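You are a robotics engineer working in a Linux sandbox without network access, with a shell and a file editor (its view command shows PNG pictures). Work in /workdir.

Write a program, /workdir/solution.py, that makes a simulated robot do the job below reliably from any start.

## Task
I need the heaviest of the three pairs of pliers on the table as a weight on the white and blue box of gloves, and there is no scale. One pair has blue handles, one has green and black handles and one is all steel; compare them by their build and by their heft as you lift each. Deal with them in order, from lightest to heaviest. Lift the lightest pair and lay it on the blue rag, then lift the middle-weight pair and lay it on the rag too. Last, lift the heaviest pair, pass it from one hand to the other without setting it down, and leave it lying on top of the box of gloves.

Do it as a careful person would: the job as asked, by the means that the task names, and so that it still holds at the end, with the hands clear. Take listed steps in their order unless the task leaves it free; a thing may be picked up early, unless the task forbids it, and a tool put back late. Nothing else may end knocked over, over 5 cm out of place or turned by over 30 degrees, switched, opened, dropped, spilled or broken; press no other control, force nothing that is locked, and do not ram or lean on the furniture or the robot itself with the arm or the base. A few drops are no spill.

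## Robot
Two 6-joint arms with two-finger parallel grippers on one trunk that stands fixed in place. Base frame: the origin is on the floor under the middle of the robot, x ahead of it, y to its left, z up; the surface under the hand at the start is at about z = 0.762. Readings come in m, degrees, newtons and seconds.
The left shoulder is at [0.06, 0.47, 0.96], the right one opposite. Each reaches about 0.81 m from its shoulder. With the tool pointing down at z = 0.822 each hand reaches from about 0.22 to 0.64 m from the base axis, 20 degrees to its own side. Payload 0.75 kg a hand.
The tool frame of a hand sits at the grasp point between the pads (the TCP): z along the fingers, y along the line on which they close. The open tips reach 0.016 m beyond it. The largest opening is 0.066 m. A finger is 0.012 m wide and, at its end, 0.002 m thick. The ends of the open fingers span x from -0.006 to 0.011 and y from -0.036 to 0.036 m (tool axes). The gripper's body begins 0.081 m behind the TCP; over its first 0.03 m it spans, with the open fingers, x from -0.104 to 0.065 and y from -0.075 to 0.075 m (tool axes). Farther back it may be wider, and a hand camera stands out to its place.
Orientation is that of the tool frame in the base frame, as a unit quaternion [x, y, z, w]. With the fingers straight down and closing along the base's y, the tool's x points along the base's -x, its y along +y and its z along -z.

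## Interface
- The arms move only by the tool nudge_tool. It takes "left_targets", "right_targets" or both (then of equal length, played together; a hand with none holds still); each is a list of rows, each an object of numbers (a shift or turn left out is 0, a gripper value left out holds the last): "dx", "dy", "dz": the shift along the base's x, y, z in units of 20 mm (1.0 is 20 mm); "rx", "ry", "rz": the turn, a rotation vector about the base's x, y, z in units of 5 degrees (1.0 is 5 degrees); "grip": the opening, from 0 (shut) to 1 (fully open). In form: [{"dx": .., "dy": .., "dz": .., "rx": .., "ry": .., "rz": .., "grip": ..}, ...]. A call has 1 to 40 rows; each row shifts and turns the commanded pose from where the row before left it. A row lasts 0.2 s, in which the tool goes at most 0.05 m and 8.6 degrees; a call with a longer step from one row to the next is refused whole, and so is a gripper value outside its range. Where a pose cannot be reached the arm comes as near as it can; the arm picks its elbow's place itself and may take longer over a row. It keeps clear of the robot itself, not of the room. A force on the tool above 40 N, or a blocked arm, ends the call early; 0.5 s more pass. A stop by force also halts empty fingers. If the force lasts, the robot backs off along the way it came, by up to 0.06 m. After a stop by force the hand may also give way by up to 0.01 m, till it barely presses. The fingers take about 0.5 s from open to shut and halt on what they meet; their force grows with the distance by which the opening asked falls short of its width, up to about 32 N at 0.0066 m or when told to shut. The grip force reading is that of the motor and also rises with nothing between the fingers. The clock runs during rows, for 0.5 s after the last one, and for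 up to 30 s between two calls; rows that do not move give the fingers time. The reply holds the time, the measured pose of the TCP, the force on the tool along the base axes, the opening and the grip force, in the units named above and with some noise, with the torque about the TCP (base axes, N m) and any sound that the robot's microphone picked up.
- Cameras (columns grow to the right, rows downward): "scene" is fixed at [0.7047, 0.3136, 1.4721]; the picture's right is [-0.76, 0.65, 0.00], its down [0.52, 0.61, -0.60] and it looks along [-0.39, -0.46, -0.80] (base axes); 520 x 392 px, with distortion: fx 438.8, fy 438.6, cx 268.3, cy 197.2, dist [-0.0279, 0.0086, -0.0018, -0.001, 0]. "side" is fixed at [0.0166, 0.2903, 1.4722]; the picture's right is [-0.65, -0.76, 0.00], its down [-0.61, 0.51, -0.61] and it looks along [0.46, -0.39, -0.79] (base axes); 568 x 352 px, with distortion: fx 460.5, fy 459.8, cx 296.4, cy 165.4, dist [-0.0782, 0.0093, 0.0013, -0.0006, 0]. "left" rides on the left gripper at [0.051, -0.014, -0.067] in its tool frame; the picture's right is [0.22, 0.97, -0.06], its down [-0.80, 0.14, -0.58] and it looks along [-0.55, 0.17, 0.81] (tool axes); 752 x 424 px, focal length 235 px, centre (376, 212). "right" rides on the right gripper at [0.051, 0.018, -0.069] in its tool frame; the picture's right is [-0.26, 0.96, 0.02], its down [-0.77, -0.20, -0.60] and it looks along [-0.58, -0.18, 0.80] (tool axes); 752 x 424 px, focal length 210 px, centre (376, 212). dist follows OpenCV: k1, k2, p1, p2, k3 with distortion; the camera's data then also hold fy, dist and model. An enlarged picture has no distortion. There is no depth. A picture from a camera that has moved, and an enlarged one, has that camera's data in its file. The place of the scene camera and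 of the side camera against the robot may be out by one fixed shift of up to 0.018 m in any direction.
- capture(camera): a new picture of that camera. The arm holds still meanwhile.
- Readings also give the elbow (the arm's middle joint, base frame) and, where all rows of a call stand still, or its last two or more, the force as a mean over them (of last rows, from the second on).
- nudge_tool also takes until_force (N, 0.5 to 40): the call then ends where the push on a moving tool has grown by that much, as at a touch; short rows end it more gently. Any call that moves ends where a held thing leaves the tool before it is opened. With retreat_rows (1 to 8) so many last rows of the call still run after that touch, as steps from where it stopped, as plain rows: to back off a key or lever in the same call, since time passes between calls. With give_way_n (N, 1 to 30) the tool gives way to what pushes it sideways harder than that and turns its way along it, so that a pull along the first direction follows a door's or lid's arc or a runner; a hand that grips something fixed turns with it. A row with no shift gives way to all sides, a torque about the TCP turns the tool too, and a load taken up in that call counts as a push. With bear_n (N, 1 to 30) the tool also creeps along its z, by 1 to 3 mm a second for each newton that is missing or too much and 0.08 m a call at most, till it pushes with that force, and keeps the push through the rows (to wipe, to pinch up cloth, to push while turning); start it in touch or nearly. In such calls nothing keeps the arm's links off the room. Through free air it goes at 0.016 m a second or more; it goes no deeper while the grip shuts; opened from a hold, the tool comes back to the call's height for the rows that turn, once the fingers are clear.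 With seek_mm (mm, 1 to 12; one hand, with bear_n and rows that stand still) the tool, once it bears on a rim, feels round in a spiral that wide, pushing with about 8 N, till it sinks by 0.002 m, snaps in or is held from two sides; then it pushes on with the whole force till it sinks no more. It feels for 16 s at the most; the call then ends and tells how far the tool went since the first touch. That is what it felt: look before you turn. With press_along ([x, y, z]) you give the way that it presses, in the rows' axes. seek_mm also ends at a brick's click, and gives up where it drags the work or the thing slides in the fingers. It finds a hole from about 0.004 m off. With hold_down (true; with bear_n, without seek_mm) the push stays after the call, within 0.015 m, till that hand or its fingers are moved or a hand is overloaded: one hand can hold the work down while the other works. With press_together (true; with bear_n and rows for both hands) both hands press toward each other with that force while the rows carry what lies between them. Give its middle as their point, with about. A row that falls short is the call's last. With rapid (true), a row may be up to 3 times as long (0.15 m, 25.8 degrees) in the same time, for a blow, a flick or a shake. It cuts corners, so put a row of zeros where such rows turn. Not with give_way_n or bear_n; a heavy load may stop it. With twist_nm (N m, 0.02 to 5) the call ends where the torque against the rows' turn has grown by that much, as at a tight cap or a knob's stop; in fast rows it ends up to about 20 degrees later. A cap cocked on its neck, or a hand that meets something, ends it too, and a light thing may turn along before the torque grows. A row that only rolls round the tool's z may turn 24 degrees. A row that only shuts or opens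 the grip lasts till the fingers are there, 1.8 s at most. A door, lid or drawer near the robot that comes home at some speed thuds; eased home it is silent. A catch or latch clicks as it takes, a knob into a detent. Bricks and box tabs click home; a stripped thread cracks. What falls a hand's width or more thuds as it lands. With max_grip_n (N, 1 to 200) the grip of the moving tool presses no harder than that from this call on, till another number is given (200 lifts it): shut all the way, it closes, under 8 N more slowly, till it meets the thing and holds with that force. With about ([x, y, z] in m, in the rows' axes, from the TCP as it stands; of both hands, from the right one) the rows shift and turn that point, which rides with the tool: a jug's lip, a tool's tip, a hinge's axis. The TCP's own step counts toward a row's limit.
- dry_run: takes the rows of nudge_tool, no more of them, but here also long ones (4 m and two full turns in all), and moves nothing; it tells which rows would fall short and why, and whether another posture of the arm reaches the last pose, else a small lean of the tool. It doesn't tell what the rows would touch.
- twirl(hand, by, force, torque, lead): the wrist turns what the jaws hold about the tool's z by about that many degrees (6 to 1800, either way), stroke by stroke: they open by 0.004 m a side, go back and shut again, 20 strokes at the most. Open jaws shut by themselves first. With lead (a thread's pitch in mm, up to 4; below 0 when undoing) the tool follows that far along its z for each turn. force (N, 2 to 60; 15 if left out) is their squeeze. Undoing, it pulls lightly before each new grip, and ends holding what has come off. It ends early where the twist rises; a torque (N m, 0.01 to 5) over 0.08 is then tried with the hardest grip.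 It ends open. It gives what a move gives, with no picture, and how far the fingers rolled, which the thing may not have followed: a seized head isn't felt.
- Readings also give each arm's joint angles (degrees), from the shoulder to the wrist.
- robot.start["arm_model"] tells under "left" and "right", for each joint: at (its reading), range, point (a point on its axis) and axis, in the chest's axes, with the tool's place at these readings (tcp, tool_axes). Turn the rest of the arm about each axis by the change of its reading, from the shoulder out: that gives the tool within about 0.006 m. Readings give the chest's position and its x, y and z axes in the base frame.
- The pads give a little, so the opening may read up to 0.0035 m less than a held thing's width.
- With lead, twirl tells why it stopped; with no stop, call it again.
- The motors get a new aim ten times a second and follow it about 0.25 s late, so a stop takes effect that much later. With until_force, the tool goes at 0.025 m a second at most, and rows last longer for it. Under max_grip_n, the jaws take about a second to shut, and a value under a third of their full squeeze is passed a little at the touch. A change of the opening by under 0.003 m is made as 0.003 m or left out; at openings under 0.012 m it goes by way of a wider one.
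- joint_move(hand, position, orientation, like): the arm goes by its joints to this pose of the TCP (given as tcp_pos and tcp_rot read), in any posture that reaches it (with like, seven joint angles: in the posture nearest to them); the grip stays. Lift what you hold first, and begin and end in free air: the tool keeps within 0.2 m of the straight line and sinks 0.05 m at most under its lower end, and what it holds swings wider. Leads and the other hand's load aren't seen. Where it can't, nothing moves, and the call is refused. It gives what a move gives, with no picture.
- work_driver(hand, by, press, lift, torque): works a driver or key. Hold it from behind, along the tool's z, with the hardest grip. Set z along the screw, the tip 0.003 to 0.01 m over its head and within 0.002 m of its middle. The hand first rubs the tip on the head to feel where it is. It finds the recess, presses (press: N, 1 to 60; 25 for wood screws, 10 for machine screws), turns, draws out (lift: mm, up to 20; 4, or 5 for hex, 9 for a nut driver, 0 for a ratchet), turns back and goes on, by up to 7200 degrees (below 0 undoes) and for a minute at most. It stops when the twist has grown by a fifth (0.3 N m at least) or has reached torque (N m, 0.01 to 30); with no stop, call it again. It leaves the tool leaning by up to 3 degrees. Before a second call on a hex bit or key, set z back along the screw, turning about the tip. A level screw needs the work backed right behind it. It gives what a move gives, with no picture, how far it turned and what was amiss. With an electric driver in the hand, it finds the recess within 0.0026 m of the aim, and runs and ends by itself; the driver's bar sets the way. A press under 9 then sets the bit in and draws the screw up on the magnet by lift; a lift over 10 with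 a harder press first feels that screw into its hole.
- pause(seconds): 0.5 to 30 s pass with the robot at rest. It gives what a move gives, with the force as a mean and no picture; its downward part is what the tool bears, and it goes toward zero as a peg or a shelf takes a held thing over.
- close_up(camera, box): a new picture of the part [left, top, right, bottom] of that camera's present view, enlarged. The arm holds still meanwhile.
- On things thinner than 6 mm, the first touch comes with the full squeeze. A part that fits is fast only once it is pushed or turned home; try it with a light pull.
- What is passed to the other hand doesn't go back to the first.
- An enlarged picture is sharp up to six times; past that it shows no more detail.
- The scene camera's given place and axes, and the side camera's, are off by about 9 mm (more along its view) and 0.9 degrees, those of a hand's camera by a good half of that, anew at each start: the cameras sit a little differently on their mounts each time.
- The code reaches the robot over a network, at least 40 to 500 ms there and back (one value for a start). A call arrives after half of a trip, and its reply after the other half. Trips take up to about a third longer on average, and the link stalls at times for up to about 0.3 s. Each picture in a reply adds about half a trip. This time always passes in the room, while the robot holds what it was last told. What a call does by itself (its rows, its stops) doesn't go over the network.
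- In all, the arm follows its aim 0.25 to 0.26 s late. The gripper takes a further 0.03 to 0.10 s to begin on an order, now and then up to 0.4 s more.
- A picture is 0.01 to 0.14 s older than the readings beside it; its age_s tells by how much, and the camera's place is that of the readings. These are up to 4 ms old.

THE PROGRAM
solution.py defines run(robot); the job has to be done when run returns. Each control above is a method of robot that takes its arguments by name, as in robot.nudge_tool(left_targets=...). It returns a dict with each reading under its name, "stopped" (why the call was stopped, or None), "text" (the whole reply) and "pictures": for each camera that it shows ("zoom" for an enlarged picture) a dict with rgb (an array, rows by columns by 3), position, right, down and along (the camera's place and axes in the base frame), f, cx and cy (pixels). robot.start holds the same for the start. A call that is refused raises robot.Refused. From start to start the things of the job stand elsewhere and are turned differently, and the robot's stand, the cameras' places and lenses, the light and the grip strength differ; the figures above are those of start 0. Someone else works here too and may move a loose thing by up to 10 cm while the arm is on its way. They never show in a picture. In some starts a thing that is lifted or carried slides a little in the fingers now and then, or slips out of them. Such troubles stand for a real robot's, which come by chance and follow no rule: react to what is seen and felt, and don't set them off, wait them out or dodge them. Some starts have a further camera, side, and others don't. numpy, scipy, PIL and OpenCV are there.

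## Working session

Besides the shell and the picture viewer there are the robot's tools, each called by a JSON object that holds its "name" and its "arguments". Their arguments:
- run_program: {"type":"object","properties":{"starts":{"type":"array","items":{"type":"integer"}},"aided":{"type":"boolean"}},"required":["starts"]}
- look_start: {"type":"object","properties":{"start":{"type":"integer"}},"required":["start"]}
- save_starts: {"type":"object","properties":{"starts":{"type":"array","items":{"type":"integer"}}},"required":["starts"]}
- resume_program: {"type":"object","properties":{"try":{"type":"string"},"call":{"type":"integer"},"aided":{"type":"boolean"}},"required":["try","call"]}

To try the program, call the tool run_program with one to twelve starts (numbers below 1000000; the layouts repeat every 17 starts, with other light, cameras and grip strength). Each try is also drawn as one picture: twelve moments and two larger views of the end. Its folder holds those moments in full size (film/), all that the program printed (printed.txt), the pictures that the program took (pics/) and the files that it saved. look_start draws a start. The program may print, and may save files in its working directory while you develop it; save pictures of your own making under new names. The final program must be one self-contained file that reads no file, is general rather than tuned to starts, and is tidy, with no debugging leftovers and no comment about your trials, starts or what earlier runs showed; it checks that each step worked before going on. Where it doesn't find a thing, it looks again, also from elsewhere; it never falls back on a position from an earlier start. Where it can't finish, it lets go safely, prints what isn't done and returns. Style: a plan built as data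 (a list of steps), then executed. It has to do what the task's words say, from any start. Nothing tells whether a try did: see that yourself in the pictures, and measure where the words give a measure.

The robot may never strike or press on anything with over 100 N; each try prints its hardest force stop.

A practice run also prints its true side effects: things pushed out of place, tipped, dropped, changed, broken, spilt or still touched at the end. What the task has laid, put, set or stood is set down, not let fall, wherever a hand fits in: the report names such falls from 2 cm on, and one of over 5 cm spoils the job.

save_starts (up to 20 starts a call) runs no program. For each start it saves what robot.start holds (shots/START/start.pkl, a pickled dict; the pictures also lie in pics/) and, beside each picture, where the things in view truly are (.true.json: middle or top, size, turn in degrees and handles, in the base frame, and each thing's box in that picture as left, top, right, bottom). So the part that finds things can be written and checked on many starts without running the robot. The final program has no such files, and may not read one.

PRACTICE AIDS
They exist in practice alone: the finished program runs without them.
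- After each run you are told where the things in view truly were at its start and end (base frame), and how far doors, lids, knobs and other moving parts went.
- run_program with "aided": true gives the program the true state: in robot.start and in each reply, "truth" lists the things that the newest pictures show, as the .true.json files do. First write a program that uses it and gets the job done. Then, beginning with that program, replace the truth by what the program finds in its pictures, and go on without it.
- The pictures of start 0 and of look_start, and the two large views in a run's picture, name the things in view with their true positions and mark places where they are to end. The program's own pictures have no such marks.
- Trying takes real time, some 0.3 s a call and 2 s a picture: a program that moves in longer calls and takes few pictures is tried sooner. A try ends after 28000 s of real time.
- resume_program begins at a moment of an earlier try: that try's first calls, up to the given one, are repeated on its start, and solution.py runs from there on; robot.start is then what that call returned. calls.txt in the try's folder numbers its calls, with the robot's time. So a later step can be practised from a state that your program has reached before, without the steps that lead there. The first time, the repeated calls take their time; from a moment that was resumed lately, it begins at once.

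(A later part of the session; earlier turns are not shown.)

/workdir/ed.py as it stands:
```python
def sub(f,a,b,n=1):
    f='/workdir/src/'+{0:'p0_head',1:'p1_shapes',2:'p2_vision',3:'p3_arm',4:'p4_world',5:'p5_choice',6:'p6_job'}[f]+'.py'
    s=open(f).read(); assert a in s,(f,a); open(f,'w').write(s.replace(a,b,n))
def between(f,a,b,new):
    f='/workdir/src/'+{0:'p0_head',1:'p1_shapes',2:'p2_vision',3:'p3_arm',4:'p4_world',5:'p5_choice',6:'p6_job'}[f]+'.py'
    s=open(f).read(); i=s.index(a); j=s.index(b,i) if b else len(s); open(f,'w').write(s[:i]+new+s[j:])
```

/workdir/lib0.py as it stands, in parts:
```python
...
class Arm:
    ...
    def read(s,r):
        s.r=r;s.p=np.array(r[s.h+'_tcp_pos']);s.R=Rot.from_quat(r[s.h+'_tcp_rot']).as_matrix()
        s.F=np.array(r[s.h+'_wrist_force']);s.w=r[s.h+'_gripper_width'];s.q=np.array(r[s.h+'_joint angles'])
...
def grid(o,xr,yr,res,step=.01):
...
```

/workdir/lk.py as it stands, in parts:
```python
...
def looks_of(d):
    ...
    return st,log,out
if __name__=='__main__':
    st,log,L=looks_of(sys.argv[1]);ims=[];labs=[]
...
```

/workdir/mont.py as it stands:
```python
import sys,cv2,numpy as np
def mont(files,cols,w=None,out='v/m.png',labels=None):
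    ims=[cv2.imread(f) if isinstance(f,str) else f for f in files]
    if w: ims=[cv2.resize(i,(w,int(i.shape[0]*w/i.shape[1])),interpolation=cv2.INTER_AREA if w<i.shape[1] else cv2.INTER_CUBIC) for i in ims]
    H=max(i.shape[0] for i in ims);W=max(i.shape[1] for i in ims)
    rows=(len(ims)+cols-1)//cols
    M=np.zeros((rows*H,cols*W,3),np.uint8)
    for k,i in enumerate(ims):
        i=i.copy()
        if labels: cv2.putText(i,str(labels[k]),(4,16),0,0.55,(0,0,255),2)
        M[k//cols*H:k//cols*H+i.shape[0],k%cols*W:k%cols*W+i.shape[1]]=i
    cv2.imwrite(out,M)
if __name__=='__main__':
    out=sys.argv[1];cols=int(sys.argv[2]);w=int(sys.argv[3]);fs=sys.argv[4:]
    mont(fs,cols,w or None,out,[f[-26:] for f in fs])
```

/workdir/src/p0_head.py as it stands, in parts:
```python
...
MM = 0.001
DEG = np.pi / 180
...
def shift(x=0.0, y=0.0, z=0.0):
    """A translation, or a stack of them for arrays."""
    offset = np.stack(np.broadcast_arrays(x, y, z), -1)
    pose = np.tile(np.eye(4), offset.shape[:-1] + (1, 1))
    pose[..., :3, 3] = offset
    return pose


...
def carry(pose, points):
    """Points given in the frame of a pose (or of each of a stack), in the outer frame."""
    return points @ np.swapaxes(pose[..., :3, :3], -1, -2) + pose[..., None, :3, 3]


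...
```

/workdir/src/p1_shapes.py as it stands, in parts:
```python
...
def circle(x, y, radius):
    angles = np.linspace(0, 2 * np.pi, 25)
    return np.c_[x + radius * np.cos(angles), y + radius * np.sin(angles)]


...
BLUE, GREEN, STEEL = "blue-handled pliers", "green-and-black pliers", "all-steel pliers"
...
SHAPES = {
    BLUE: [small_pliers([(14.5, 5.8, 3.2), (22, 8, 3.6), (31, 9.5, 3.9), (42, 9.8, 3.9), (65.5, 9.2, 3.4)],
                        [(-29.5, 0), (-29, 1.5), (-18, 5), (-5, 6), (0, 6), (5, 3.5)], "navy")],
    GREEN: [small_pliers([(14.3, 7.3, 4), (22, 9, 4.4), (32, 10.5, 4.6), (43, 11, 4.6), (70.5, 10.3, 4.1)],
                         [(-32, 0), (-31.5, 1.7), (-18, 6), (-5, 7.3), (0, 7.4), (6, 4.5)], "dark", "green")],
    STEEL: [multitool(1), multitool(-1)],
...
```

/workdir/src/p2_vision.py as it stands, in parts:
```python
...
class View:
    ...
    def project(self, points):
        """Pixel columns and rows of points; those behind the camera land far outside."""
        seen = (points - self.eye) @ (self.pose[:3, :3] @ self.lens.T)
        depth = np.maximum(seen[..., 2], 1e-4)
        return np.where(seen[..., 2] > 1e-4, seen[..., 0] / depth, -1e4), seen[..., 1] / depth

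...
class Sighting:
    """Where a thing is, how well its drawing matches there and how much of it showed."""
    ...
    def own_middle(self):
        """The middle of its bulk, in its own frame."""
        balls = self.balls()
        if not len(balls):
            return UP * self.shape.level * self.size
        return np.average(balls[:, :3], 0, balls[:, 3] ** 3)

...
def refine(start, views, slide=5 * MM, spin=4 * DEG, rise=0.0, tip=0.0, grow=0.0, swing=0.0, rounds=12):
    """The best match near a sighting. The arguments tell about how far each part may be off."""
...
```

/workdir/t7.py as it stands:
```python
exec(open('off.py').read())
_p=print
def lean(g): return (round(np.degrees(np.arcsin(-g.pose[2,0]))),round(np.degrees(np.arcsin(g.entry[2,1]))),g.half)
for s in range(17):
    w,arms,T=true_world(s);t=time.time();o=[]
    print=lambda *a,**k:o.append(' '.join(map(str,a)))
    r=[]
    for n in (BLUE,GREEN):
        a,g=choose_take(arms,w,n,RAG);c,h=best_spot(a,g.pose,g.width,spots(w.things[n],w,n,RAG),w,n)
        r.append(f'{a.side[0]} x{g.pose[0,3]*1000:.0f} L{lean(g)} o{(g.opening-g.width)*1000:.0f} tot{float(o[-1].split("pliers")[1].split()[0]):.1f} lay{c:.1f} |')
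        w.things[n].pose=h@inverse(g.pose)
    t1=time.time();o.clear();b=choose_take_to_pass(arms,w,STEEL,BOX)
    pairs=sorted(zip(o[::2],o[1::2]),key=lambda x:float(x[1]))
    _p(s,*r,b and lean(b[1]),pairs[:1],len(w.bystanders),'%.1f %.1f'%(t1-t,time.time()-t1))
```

View /workdir/v/m.png

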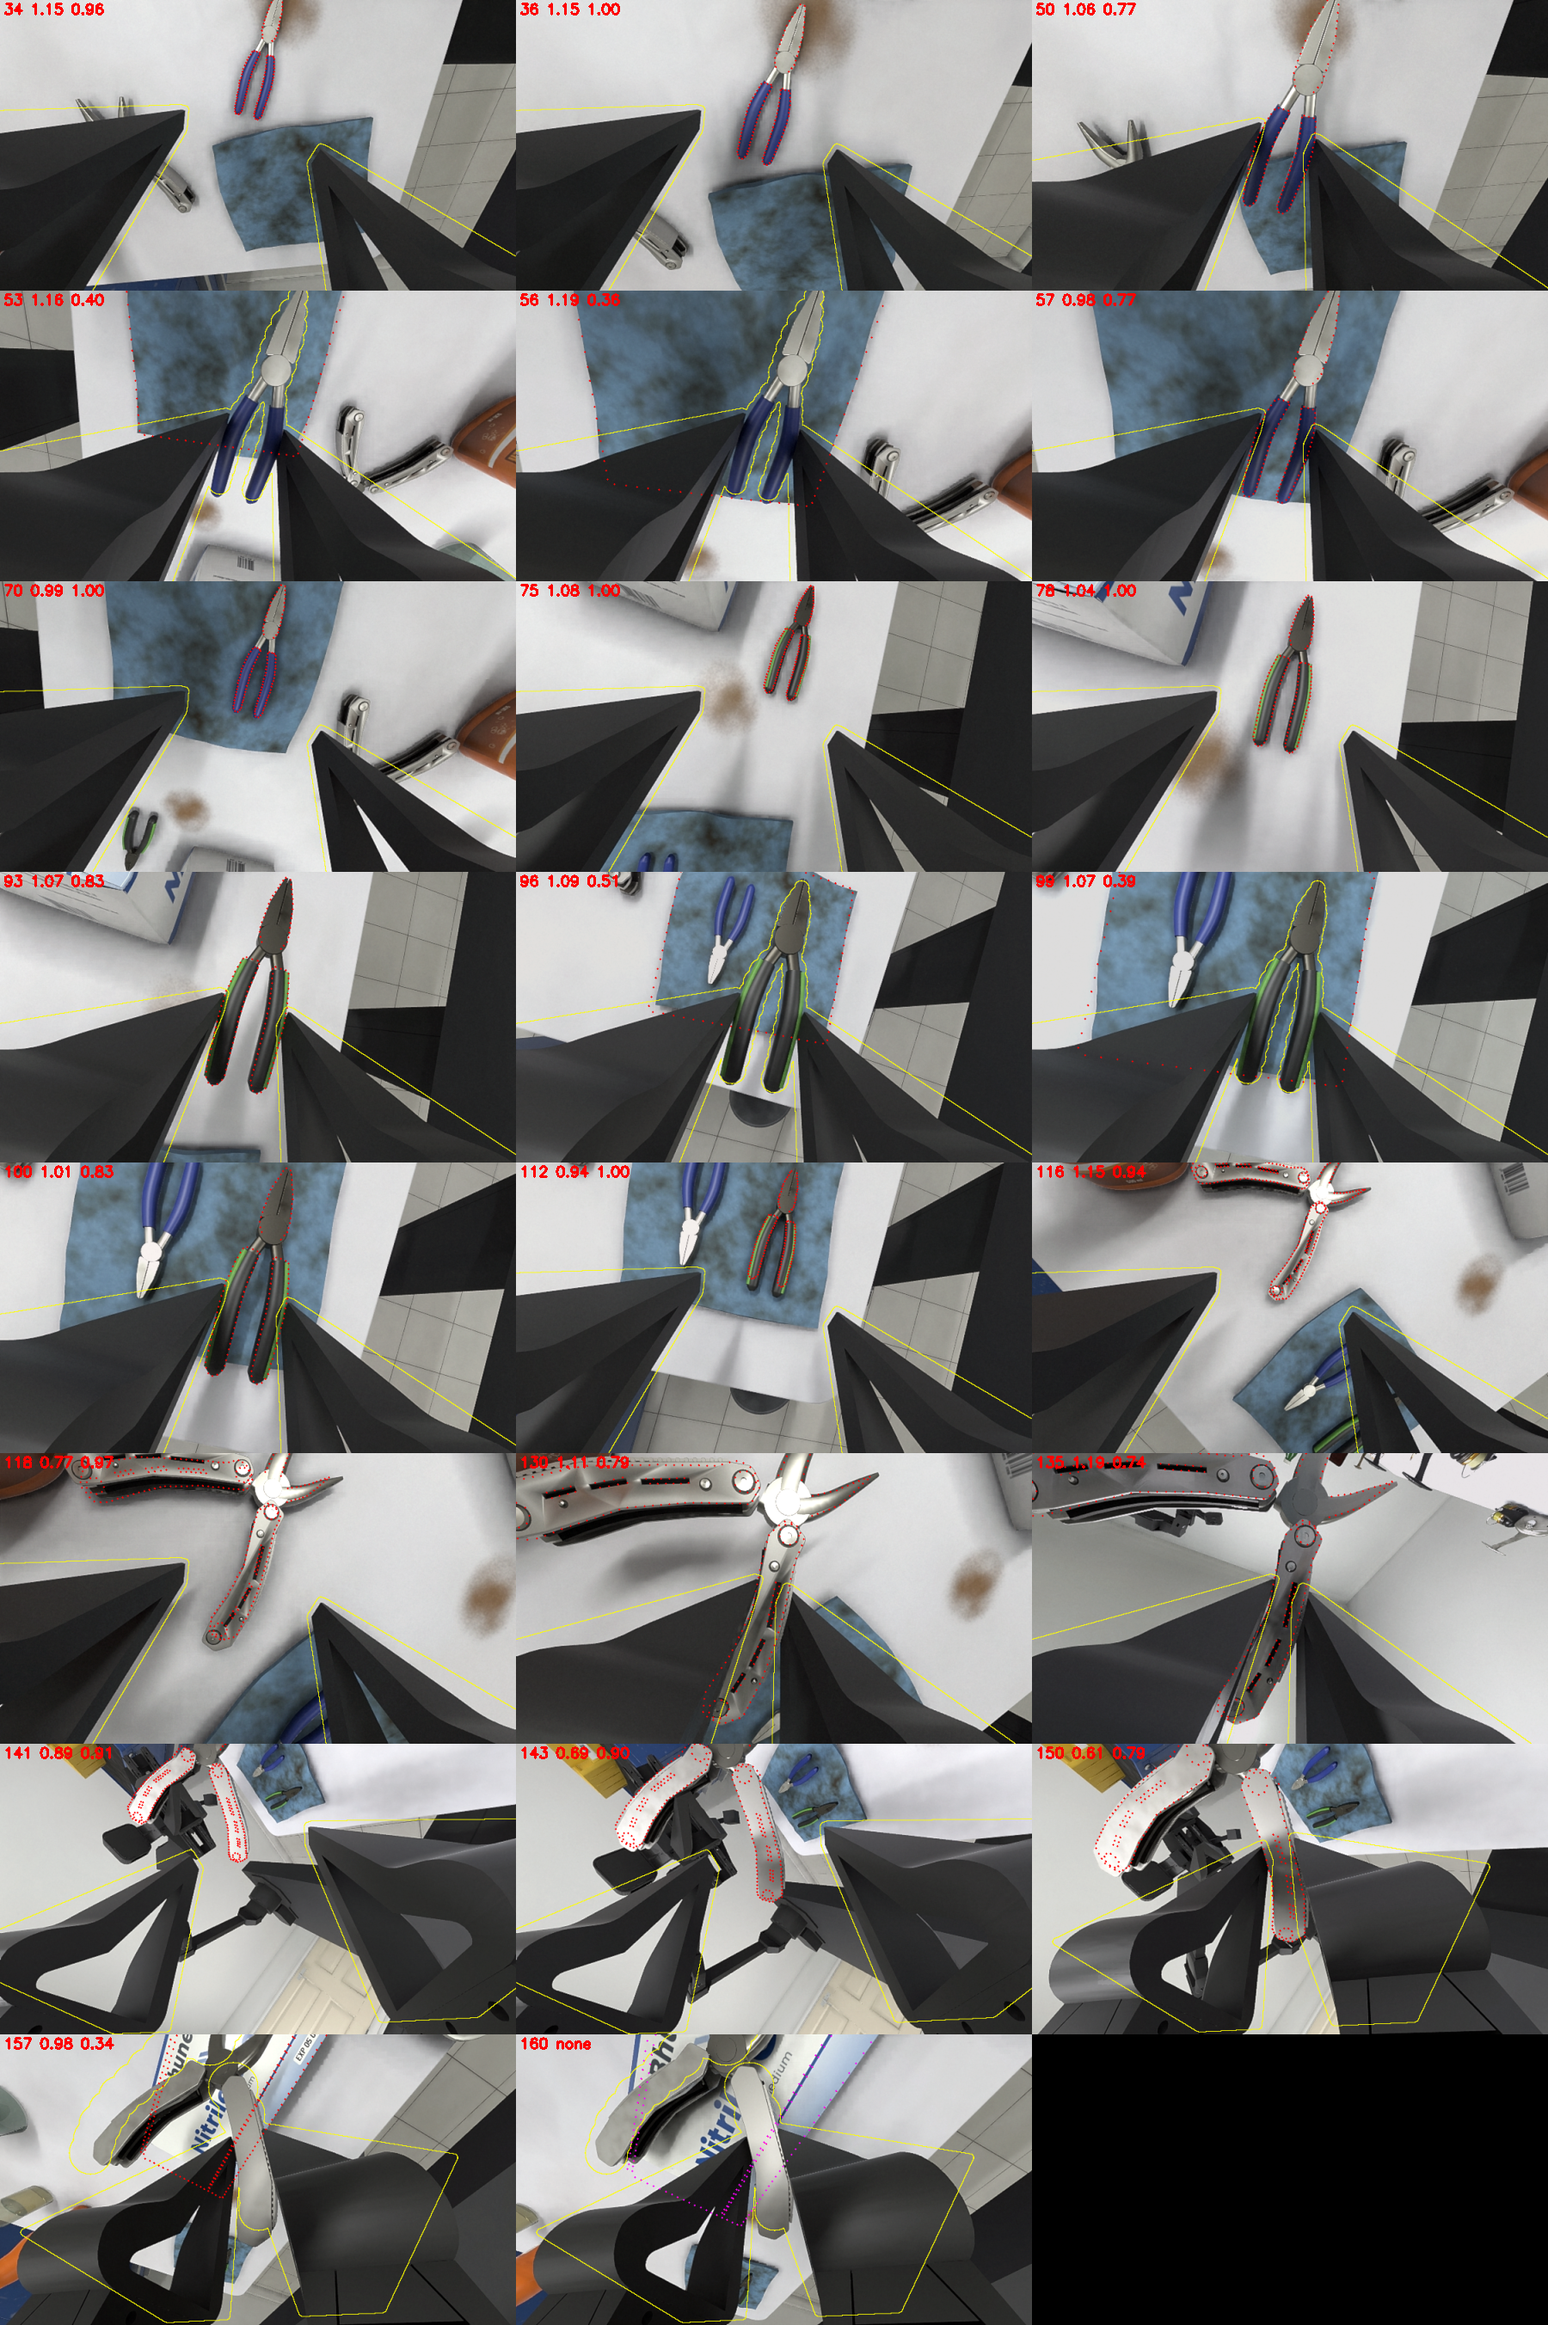

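View /workdir/runs/009_start17/film.png

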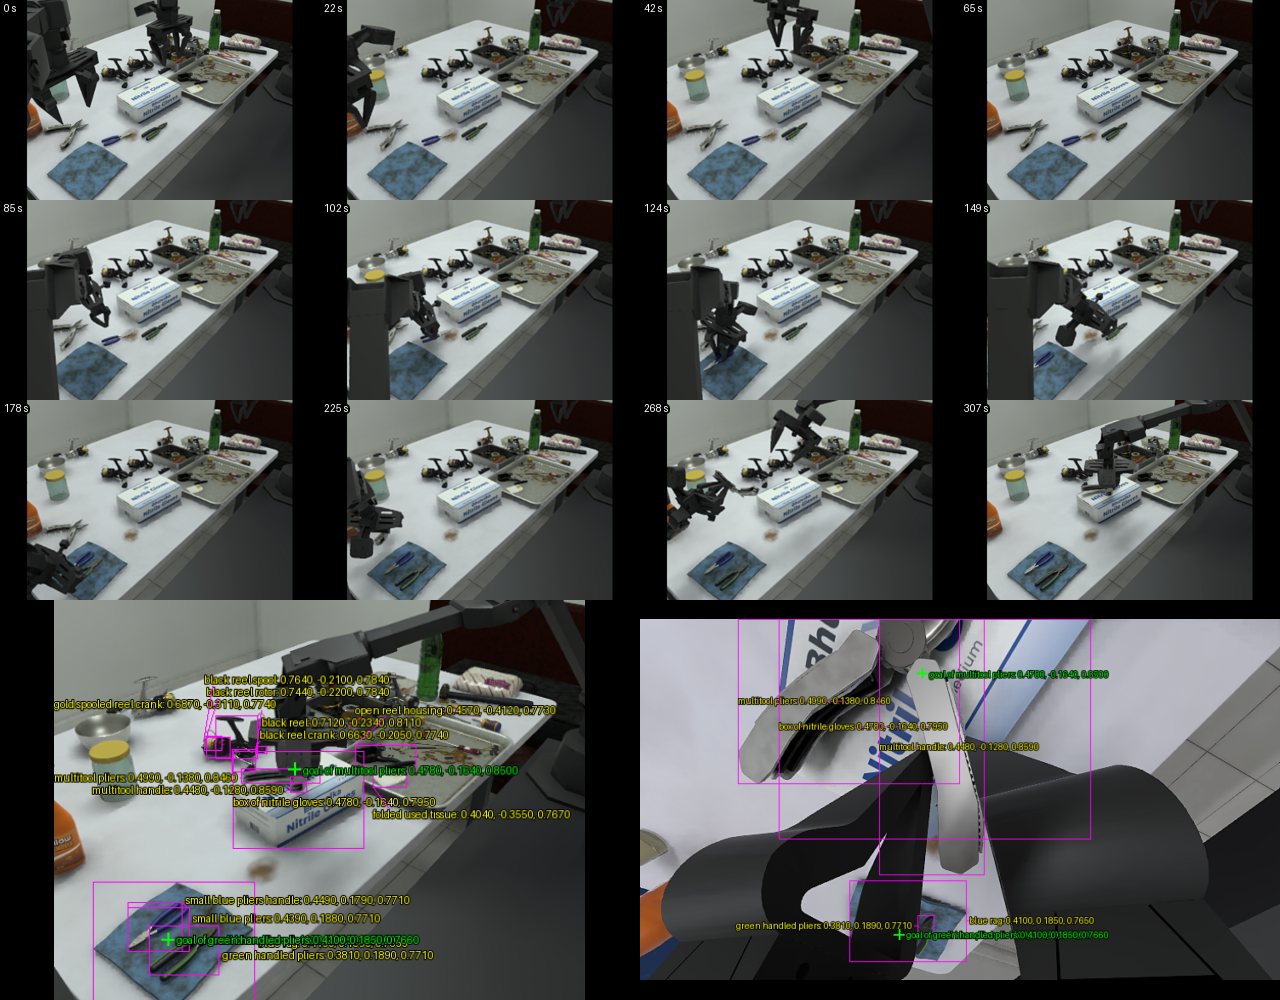

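```bash
cd /workdir
cat > t11.py <<'E'
exec(open('lk.py').read().split("if __name__")[0])
from lib0 import grid
st,log,L=looks_of('runs/009_start17');ims=[]
def rect(v,s,z=.0155,res=.00022):
    x,y=np.meshgrid(np.arange(-.05,.1,res),np.arange(.075,-.075,-res))
    u,w=v.project(carry(s.pose,np.dstack([x,y,0*x+z])*s.size))
    im=grid(np.clip(cv2.remap(v.image,u.astype('f4'),w.astype('f4'),cv2.INTER_CUBIC)*210,0,255).astype('u1'),(-.05,.1),(-.075,.075),res)
    for p in s.shape.points[s.shape.cues=='edge']: cv2.circle(im,(int((p[0]+.05)/res),int((.075-p[1])/res)),1,(0,0,255),-1)
    return im
D={i:(v,seen) for i,v,like,seen,hand,n in L}
s=refine(D[116][1],[D[116][0],D[118][0]],slide=2*MM,rise=3*MM,grow=.02,tip=1*DEG,rounds=25);print(s.size,s.match,s.pose)
ims.append(rect(D[118][0],s))
for i in (135,143):
    t=refine(replace(D[i][1],hinge=0.),[D[i][0]],slide=2*MM,rise=3*MM,tip=2*DEG,rounds=25);print(t.match);ims.append(rect(D[i][0],t))
print([t for t in log[116][2]['truth'] if 'multi' in t['name']])
mont(ims,3)
E
python3 t11.py
```

```text
0.9426768733219072 1.0522043339762708 [[ 0.1373 -0.9903  0.0202  0.5742]
 [ 0.9905  0.1372 -0.006   0.0927]
 [ 0.0031  0.0209  0.9998  0.7614]
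 [ 0.      0.      0.      1.    ]]
1.177063586389394
0.6953682183463253
[{'name': 'multitool pliers', 'centre': [0.563, 0.122, 0.77], 'size': [0.113, 0.097, 0.016], 'yaw': 77.0, 'tilt': 0, 'foot_top_z': [0.762, 0.778]}, {'name': 'multitool handle', 'centre': [0.616, 0.133, 0.771], 'moves': 'turns', 'axis': [0.0, 0.0, 1.0], 'pivot': [0.58, 0.099, 0.771], 'now': 0.0, 'shut_open': [42.0, 0.0]}]
```

View /workdir/v/m.png

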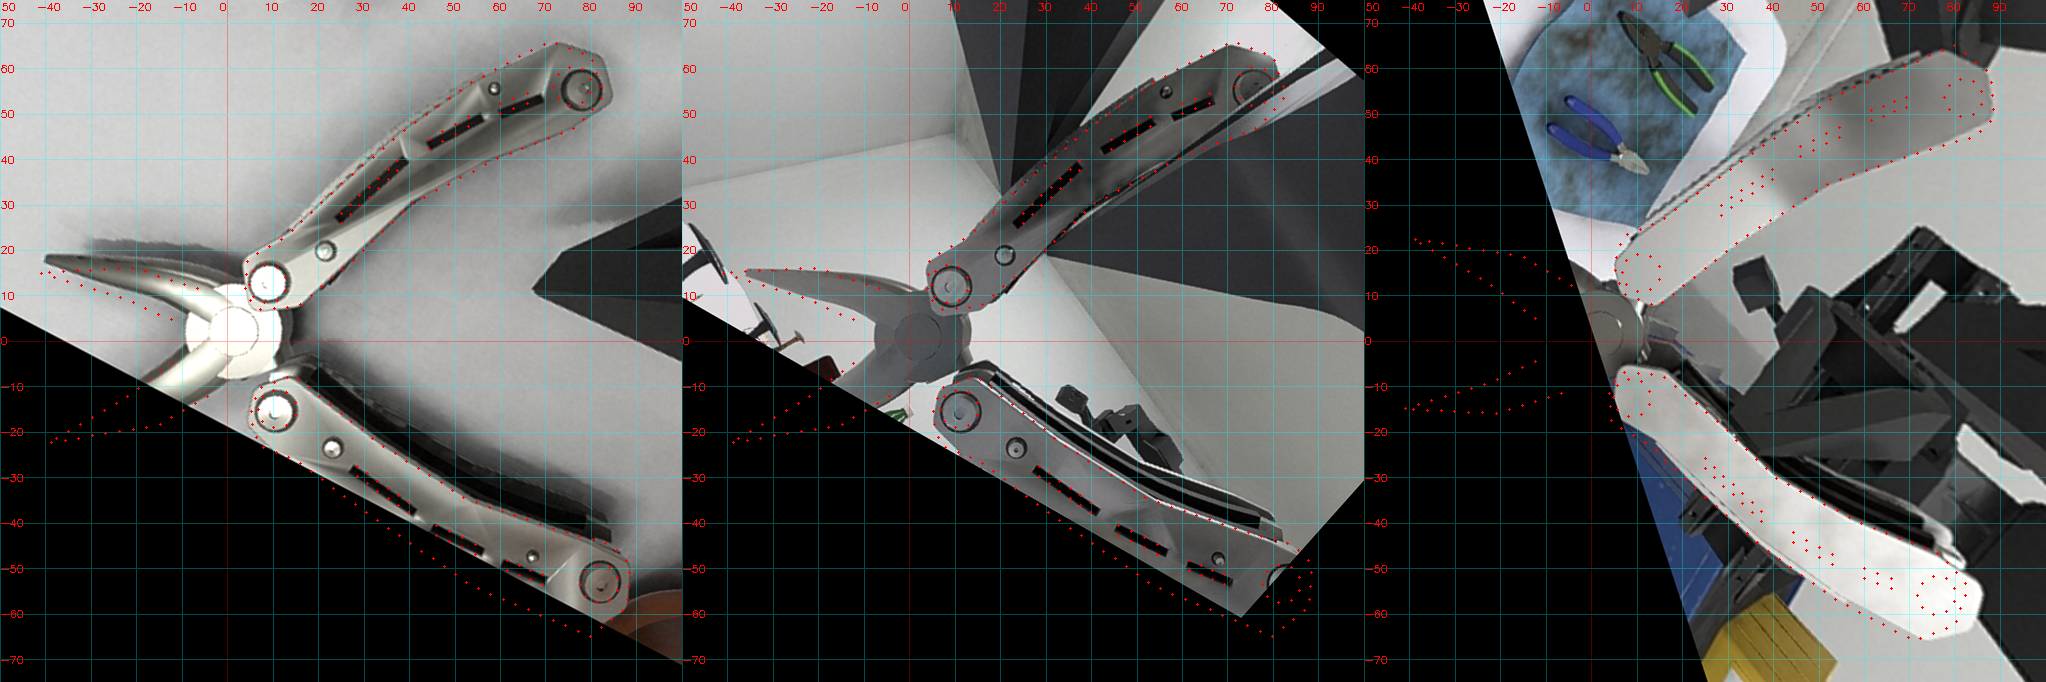

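```bash
cd /workdir && cat > tr.py <<'E'
exec(open('/workdir/off.py').read())
st,log=pickle.load(open(sys.argv[1]+'/log.pkl','rb'));a,b=int(sys.argv[2]),int(sys.argv[3]);key=sys.argv[4] if len(sys.argv)>4 else 'multi'
for i,(n,k,r) in list(enumerate(log))[a:b]:
    if isinstance(r,str): print(i,n,'REFUSED',r);continue
    if n=='nudge_tool':
        s='left' if 'left_targets' in k else 'right';rows=k[s+'_targets']
        print(i,s[0],len(rows),'g' if 'grip' in rows[0] else '','t',r['t'],r[s+'_tcp_pos'],'F',r['left_wrist_force'],r['right_wrist_force'],'w',r['left_gripper_width'],r['right_gripper_width'],r['stopped'] or '',r.get('sound','') or '')
    else: print(i,n,[(t['centre'],t.get('yaw'),t.get('tilt'),t.get('now')) for t in r.get('truth',[]) if key in t['name']])
E
python3 tr.py runs/009_start17 126 170; python3 -c "
exec(open('off.py').read())
print(Sighting(SHAPES[STEEL][0],shift()).own_middle()*1000)
st,log=pickle.load(open('runs/009_start17/log.pkl','rb'));print(log[156][2]['text'][:900])"; grep settle runs/009_start17/dev.txt | tail -32
```

```text
126 l 1  t 220.2 [0.5435, 0.1314, 0.7745] F [-14.5, 8.8, 11.4] [11.1, 2.0, 3.3] w 0.0372 0.066  
127 l 2 g t 221.6 [0.5421, 0.1278, 0.7741] F [-6.8, 2.0, 9.4] [10.5, 1.5, 3.4] w 0.0139 0.066  
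128 l 4  t 223.1 [0.5352, 0.1388, 0.7771] F [15.9, -9.5, -12.6] [11.2, 0.9, 2.9] w 0.0139 0.066  
129 l 5  t 224.9 [0.5241, 0.1564, 0.8242] F [14.5, -9.8, -10.7] [11.2, 2.7, 3.3] w 0.0139 0.066  
130 capture [([0.541, 0.147, 0.82], 81.0, 1, None), ([0.59, 0.164, 0.82], None, None, 4.8)]
131 l 28  t 237.2 [0.4664, 0.1087, 0.8567] F [-4.2, 1.0, 1.6] [11.2, 1.2, 3.7] w 0.0139 0.066  
132 l 32  t 244.4 [0.441, 0.0721, 0.887] F [-1.2, -0.1, 2.1] [10.1, 1.3, 2.8] w 0.0139 0.066  
133 l 32  t 251.6 [0.4688, 0.0714, 0.9504] F [1.2, -2.5, 2.2] [10.5, 1.9, 3.8] w 0.0139 0.066  
134 l 8  t 253.9 [0.4795, 0.0817, 0.963] F [-1.9, -0.2, 3.3] [10.6, 1.6, 3.5] w 0.0139 0.066  
135 capture [([0.489, 0.074, 0.954], 153.0, 124, None), ([0.439, 0.058, 0.947], None, None, -0.0)]
136 r 2 g t 255.7 [0.2983, -0.4626, 1.0616] F [-2.8, 0.8, 3.1] [10.3, 1.3, 2.9] w 0.0139 0.066  
137 r 16  t 259.7 [0.3729, -0.3476, 1.0491] F [-2.2, 0.3, 3.3] [-11.0, -3.2, -3.8] w 0.0139 0.066  
138 r 16  t 263.7 [0.4144, -0.213, 1.0319] F [-1.9, -0.2, 4.4] [-12.0, -5.9, -3.1] w 0.0139 0.066  
139 r 16  t 267.7 [0.4223, -0.0784, 1.0071] F [-2.8, -0.5, 3.3] [-12.6, -9.4, -2.2] w 0.0139 0.066  
140 r 5  t 269.5 [0.4173, -0.038, 0.9985] F [-1.5, 0.3, 3.5] [-12.2, -10.4, -0.4] w 0.0139 0.066  
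141 capture [([0.489, 0.074, 0.954], 153.0, 124, None), ([0.439, 0.058, 0.947], None, None, -0.0)]
142 r 5  t 272.1 [0.4244, 0.023, 0.9716] F [-2.6, 0.6, 2.4] [-11.0, -13.4, -0.2] w 0.0139 0.066  
143 capture [([0.489, 0.074, 0.954], 153.0, 124, None), ([0.439, 0.058, 0.947], None, None, -0.0)]
144 r 2 g t 274.5 [0.425, 0.0236, 0.9713] F [-2.3, -0.6, 3.0] [-12.4, -13.6, -0.5] w 0.0139 0.0439  
145 r 3  t 275.9 [0.429, 0.0338, 0.9657] F [-2.9, 0.0, 2.0] [-15.1, -13.3, -1.4] w 0.0139 0.0439  
146 r 3  t 277.3 [0.4306, 0.0485, 0.9489] F [-1.5, 0.4, 2.4] [-13.2, -14.7, -0.9] w 0.0139 0.0439  
147 r 2 g t 278.7 [0.4315, 0.0502, 0.9497] F [-2.3, 0.0, 3.3] [-15.7, -15.5, -0.3] w 0.0139 0.0168  
148 l 2 g t 280.1 [0.4817, 0.0828, 0.965] F [2.0, -0.5, 2.0] [-14.2, -12.8, 0.0] w 0.0338 0.0168  
149 l 7  t 282.3 [0.4734, 0.1601, 0.9524] F [13.0, -4.9, -9.3] [-12.7, -12.4, -0.4] w 0.0338 0.0168  
150 capture [([0.489, 0.077, 0.947], 153.0, 124, None), ([0.438, 0.059, 0.942], None, None, -0.0)]
151 l 16  t 287.2 [0.3701, 0.1876, 1.011] F [0.4, -2.2, -7.8] [-14.0, -13.5, -0.3] w 0.0338 0.0168  
152 l 16  t 291.2 [0.314, 0.277, 1.0296] F [0.1, -2.2, -9.2] [-12.5, -14.2, -0.4] w 0.0338 0.0168  
153 l 16  t 295.1 [0.2961, 0.4087, 1.0728] F [0.5, 0.1, -7.3] [-12.5, -13.2, 0.6] w 0.0338 0.0168  
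154 l 5  t 296.9 [0.3028, 0.447, 1.0591] F [10.3, -2.1, 6.5] [-14.0, -12.6, -1.2] w 0.0338 0.0168  
155 r 16  t 300.9 [0.4172, -0.0682, 0.9121] F [8.8, -2.0, 5.7] [16.6, 17.7, -0.1] w 0.0338 0.0168  
156 r 8  t 303.3 [0.4333, -0.1414, 0.9346] F [10.3, -2.2, 6.9] [1.6, 1.1, -2.8] w 0.0338 0.0168  
157 capture [([0.482, -0.148, 0.898], 99.0, 149, None), ([0.434, -0.141, 0.919], None, None, -0.0)]
158 r 5  t 305.8 [0.4449, -0.1271, 0.8866] F [9.9, -3.3, 5.6] [-13.5, -13.2, -0.2] w 0.0338 0.0168  
159 r 1  t 306.8 [0.4458, -0.1268, 0.8732] F [9.8, -1.8, 6.4] [-15.9, -14.8, -0.6] w 0.0338 0.0168  
160 capture [([0.499, -0.138, 0.846], 101.0, 162, None), ([0.448, -0.128, 0.859], None, None, -0.0)]
[36.48 -3.98  8.  ]
t: 303.3
left_tcp_pos: [0.3028, 0.4472, 1.059]
left_tcp_rot: [0.014, 0.999, 0.028, 0.008]
left_wrist_force: [10.3, -2.2, 6.9]
left_wrist_torque: [-0.01, 0.49, -0.03]
left_gripper_width: 0.0338
left_gripper_force: 0.0
left_joint angles: [8.1, -22.1, 0.0, 112.5, -3.3, 89.2, 6.5]
left_elbow: [0.003, 0.4778, 1.2601]
right_tcp_pos: [0.4333, -0.1414, 0.9346]
right_tcp_rot: [0.896, -0.425, 0.116, 0.061]
right_wrist_force: [1.6, 1.1, -2.8]
right_wrist_torque: [0.41, -0.1, 0.11]
right_gripper_width: 0.0168
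right_gripper_force: 22.2
right_joint angles: [47.2, 31.9, 0.0, 68.7, -14.9, 82.5, -79.6]
right_elbow: [0.202, -0.316, 1.183]
right joints allow a turn about the tool's z of: [250.0, -90.0]
chest position: [-0.0002, 0.0, 0.96]
chest axes: [[1.0, 0.0, 0.0], [0.0, 1.0, 0.0], [0.0, 0.0, 1.0]]
[18]    settle right 1 [ 0.2  0.6  0.  -0.1  0.  -0.2]
[20]    settle right 0 [ 0.7 -1.  -1.2  0.4  0.5 -0.1]
[24]    settle right 0 [ 2.2  0.  -3.1  0.   0.4 -0. ]
[34]    settle left 0 [-0.1 -0.1  1.   0.   0.3  0.1]
[36]    settle left 1 [ 0.6 -0.9 -1.  -0.1  0.1 -0.2]
[39]    settle left 1 [ 0.3 -2.   0.5 -0.  -0.1 -0.2]
[50]    settle left 1 [-1.   2.4 -1.2  0.   0.2 -0. ]
[53]    settle left 0 [-0.5  2.1 -2.7  1.  -2.   0.1]
[56]    settle left 2 [ 1.4 -0.9 -1.5  0.   0.1 -0. ]
[59]    settle left 1 [ 0.2 -0.1 -0.3  0.   0.2  0.1]
[69]    settle left 1 [-0.1  0.1  9.1 -0.5 -0.7  0. ]
[75]    settle left 0 [-1.9 -0.7  0.7 -0.9  0.4 -0.7]
[78]    settle left 2 [-0.6  0.4 -1.8  0.2  0.3  0.1]
[81]    settle left 1 [ 0.3 -0.3  0.5 -0.2 -0.1  0.1]
[93]    settle left 1 [-1.   3.9 -3.8  0.3  0.2 -0. ]
[96]    settle left 0 [-1.8  1.4 -5.6  0.4  0.3  0.1]
[99]    settle left 2 [-1.  -0.2 -0.3  0.   0.2 -0.2]
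[102]    settle left 1 [ 1.1  0.3 -1.1 -0.1 -0.2  0.1]
[111]    settle left 1 [ 1.9  0.9  4.8 -0.2 -0.5  0.2]
[116]    settle left 0 [-0.2  1.   3.1 -0.8  0.  -0.3]
[118]    settle left 1 [ 0.6 -1.8 -0.1  0.2 -0.3 -0.2]
[121]    settle left 1 [ 2.3 -0.7  0.5  0.1 -0.2  0.2]
[130]    settle left 1 [-2.1  2.3 -3.2  0.1  0.2 -0.2]
[135]    settle left 0 [ 0.8  0.4  1.5 -0.2  0.   0.4]
[141]    settle right 0 [-0.2  0.3  0.8 -0.1 -0.  -0.2]
[143]    settle right 1 [ 0.7  1.4  1.1 -0.   0.3 -0.5]
[146]    settle right 1 [ 0.6 -1.2 -0.1 -0.2  0.2 -0.1]
[147]    settle right 1 [ 0.3  0.2  1.9  0.1 -0.2  0. ]
[150]    settle left 1 [ 0.4  1.6  2.3  0.  -0.4  0.4]
[155]    settle left 0 [ 1.3 -0.5 -1.1 -0.1 -0.3  0.3]
[157]    settle right 0 [ 0.  -3.2 -3.6  0.2  0.4 -1.4]
[160]    settle right 2 [ 0.7  0.8 -1.8 -0.3  0.3  0.1]
```

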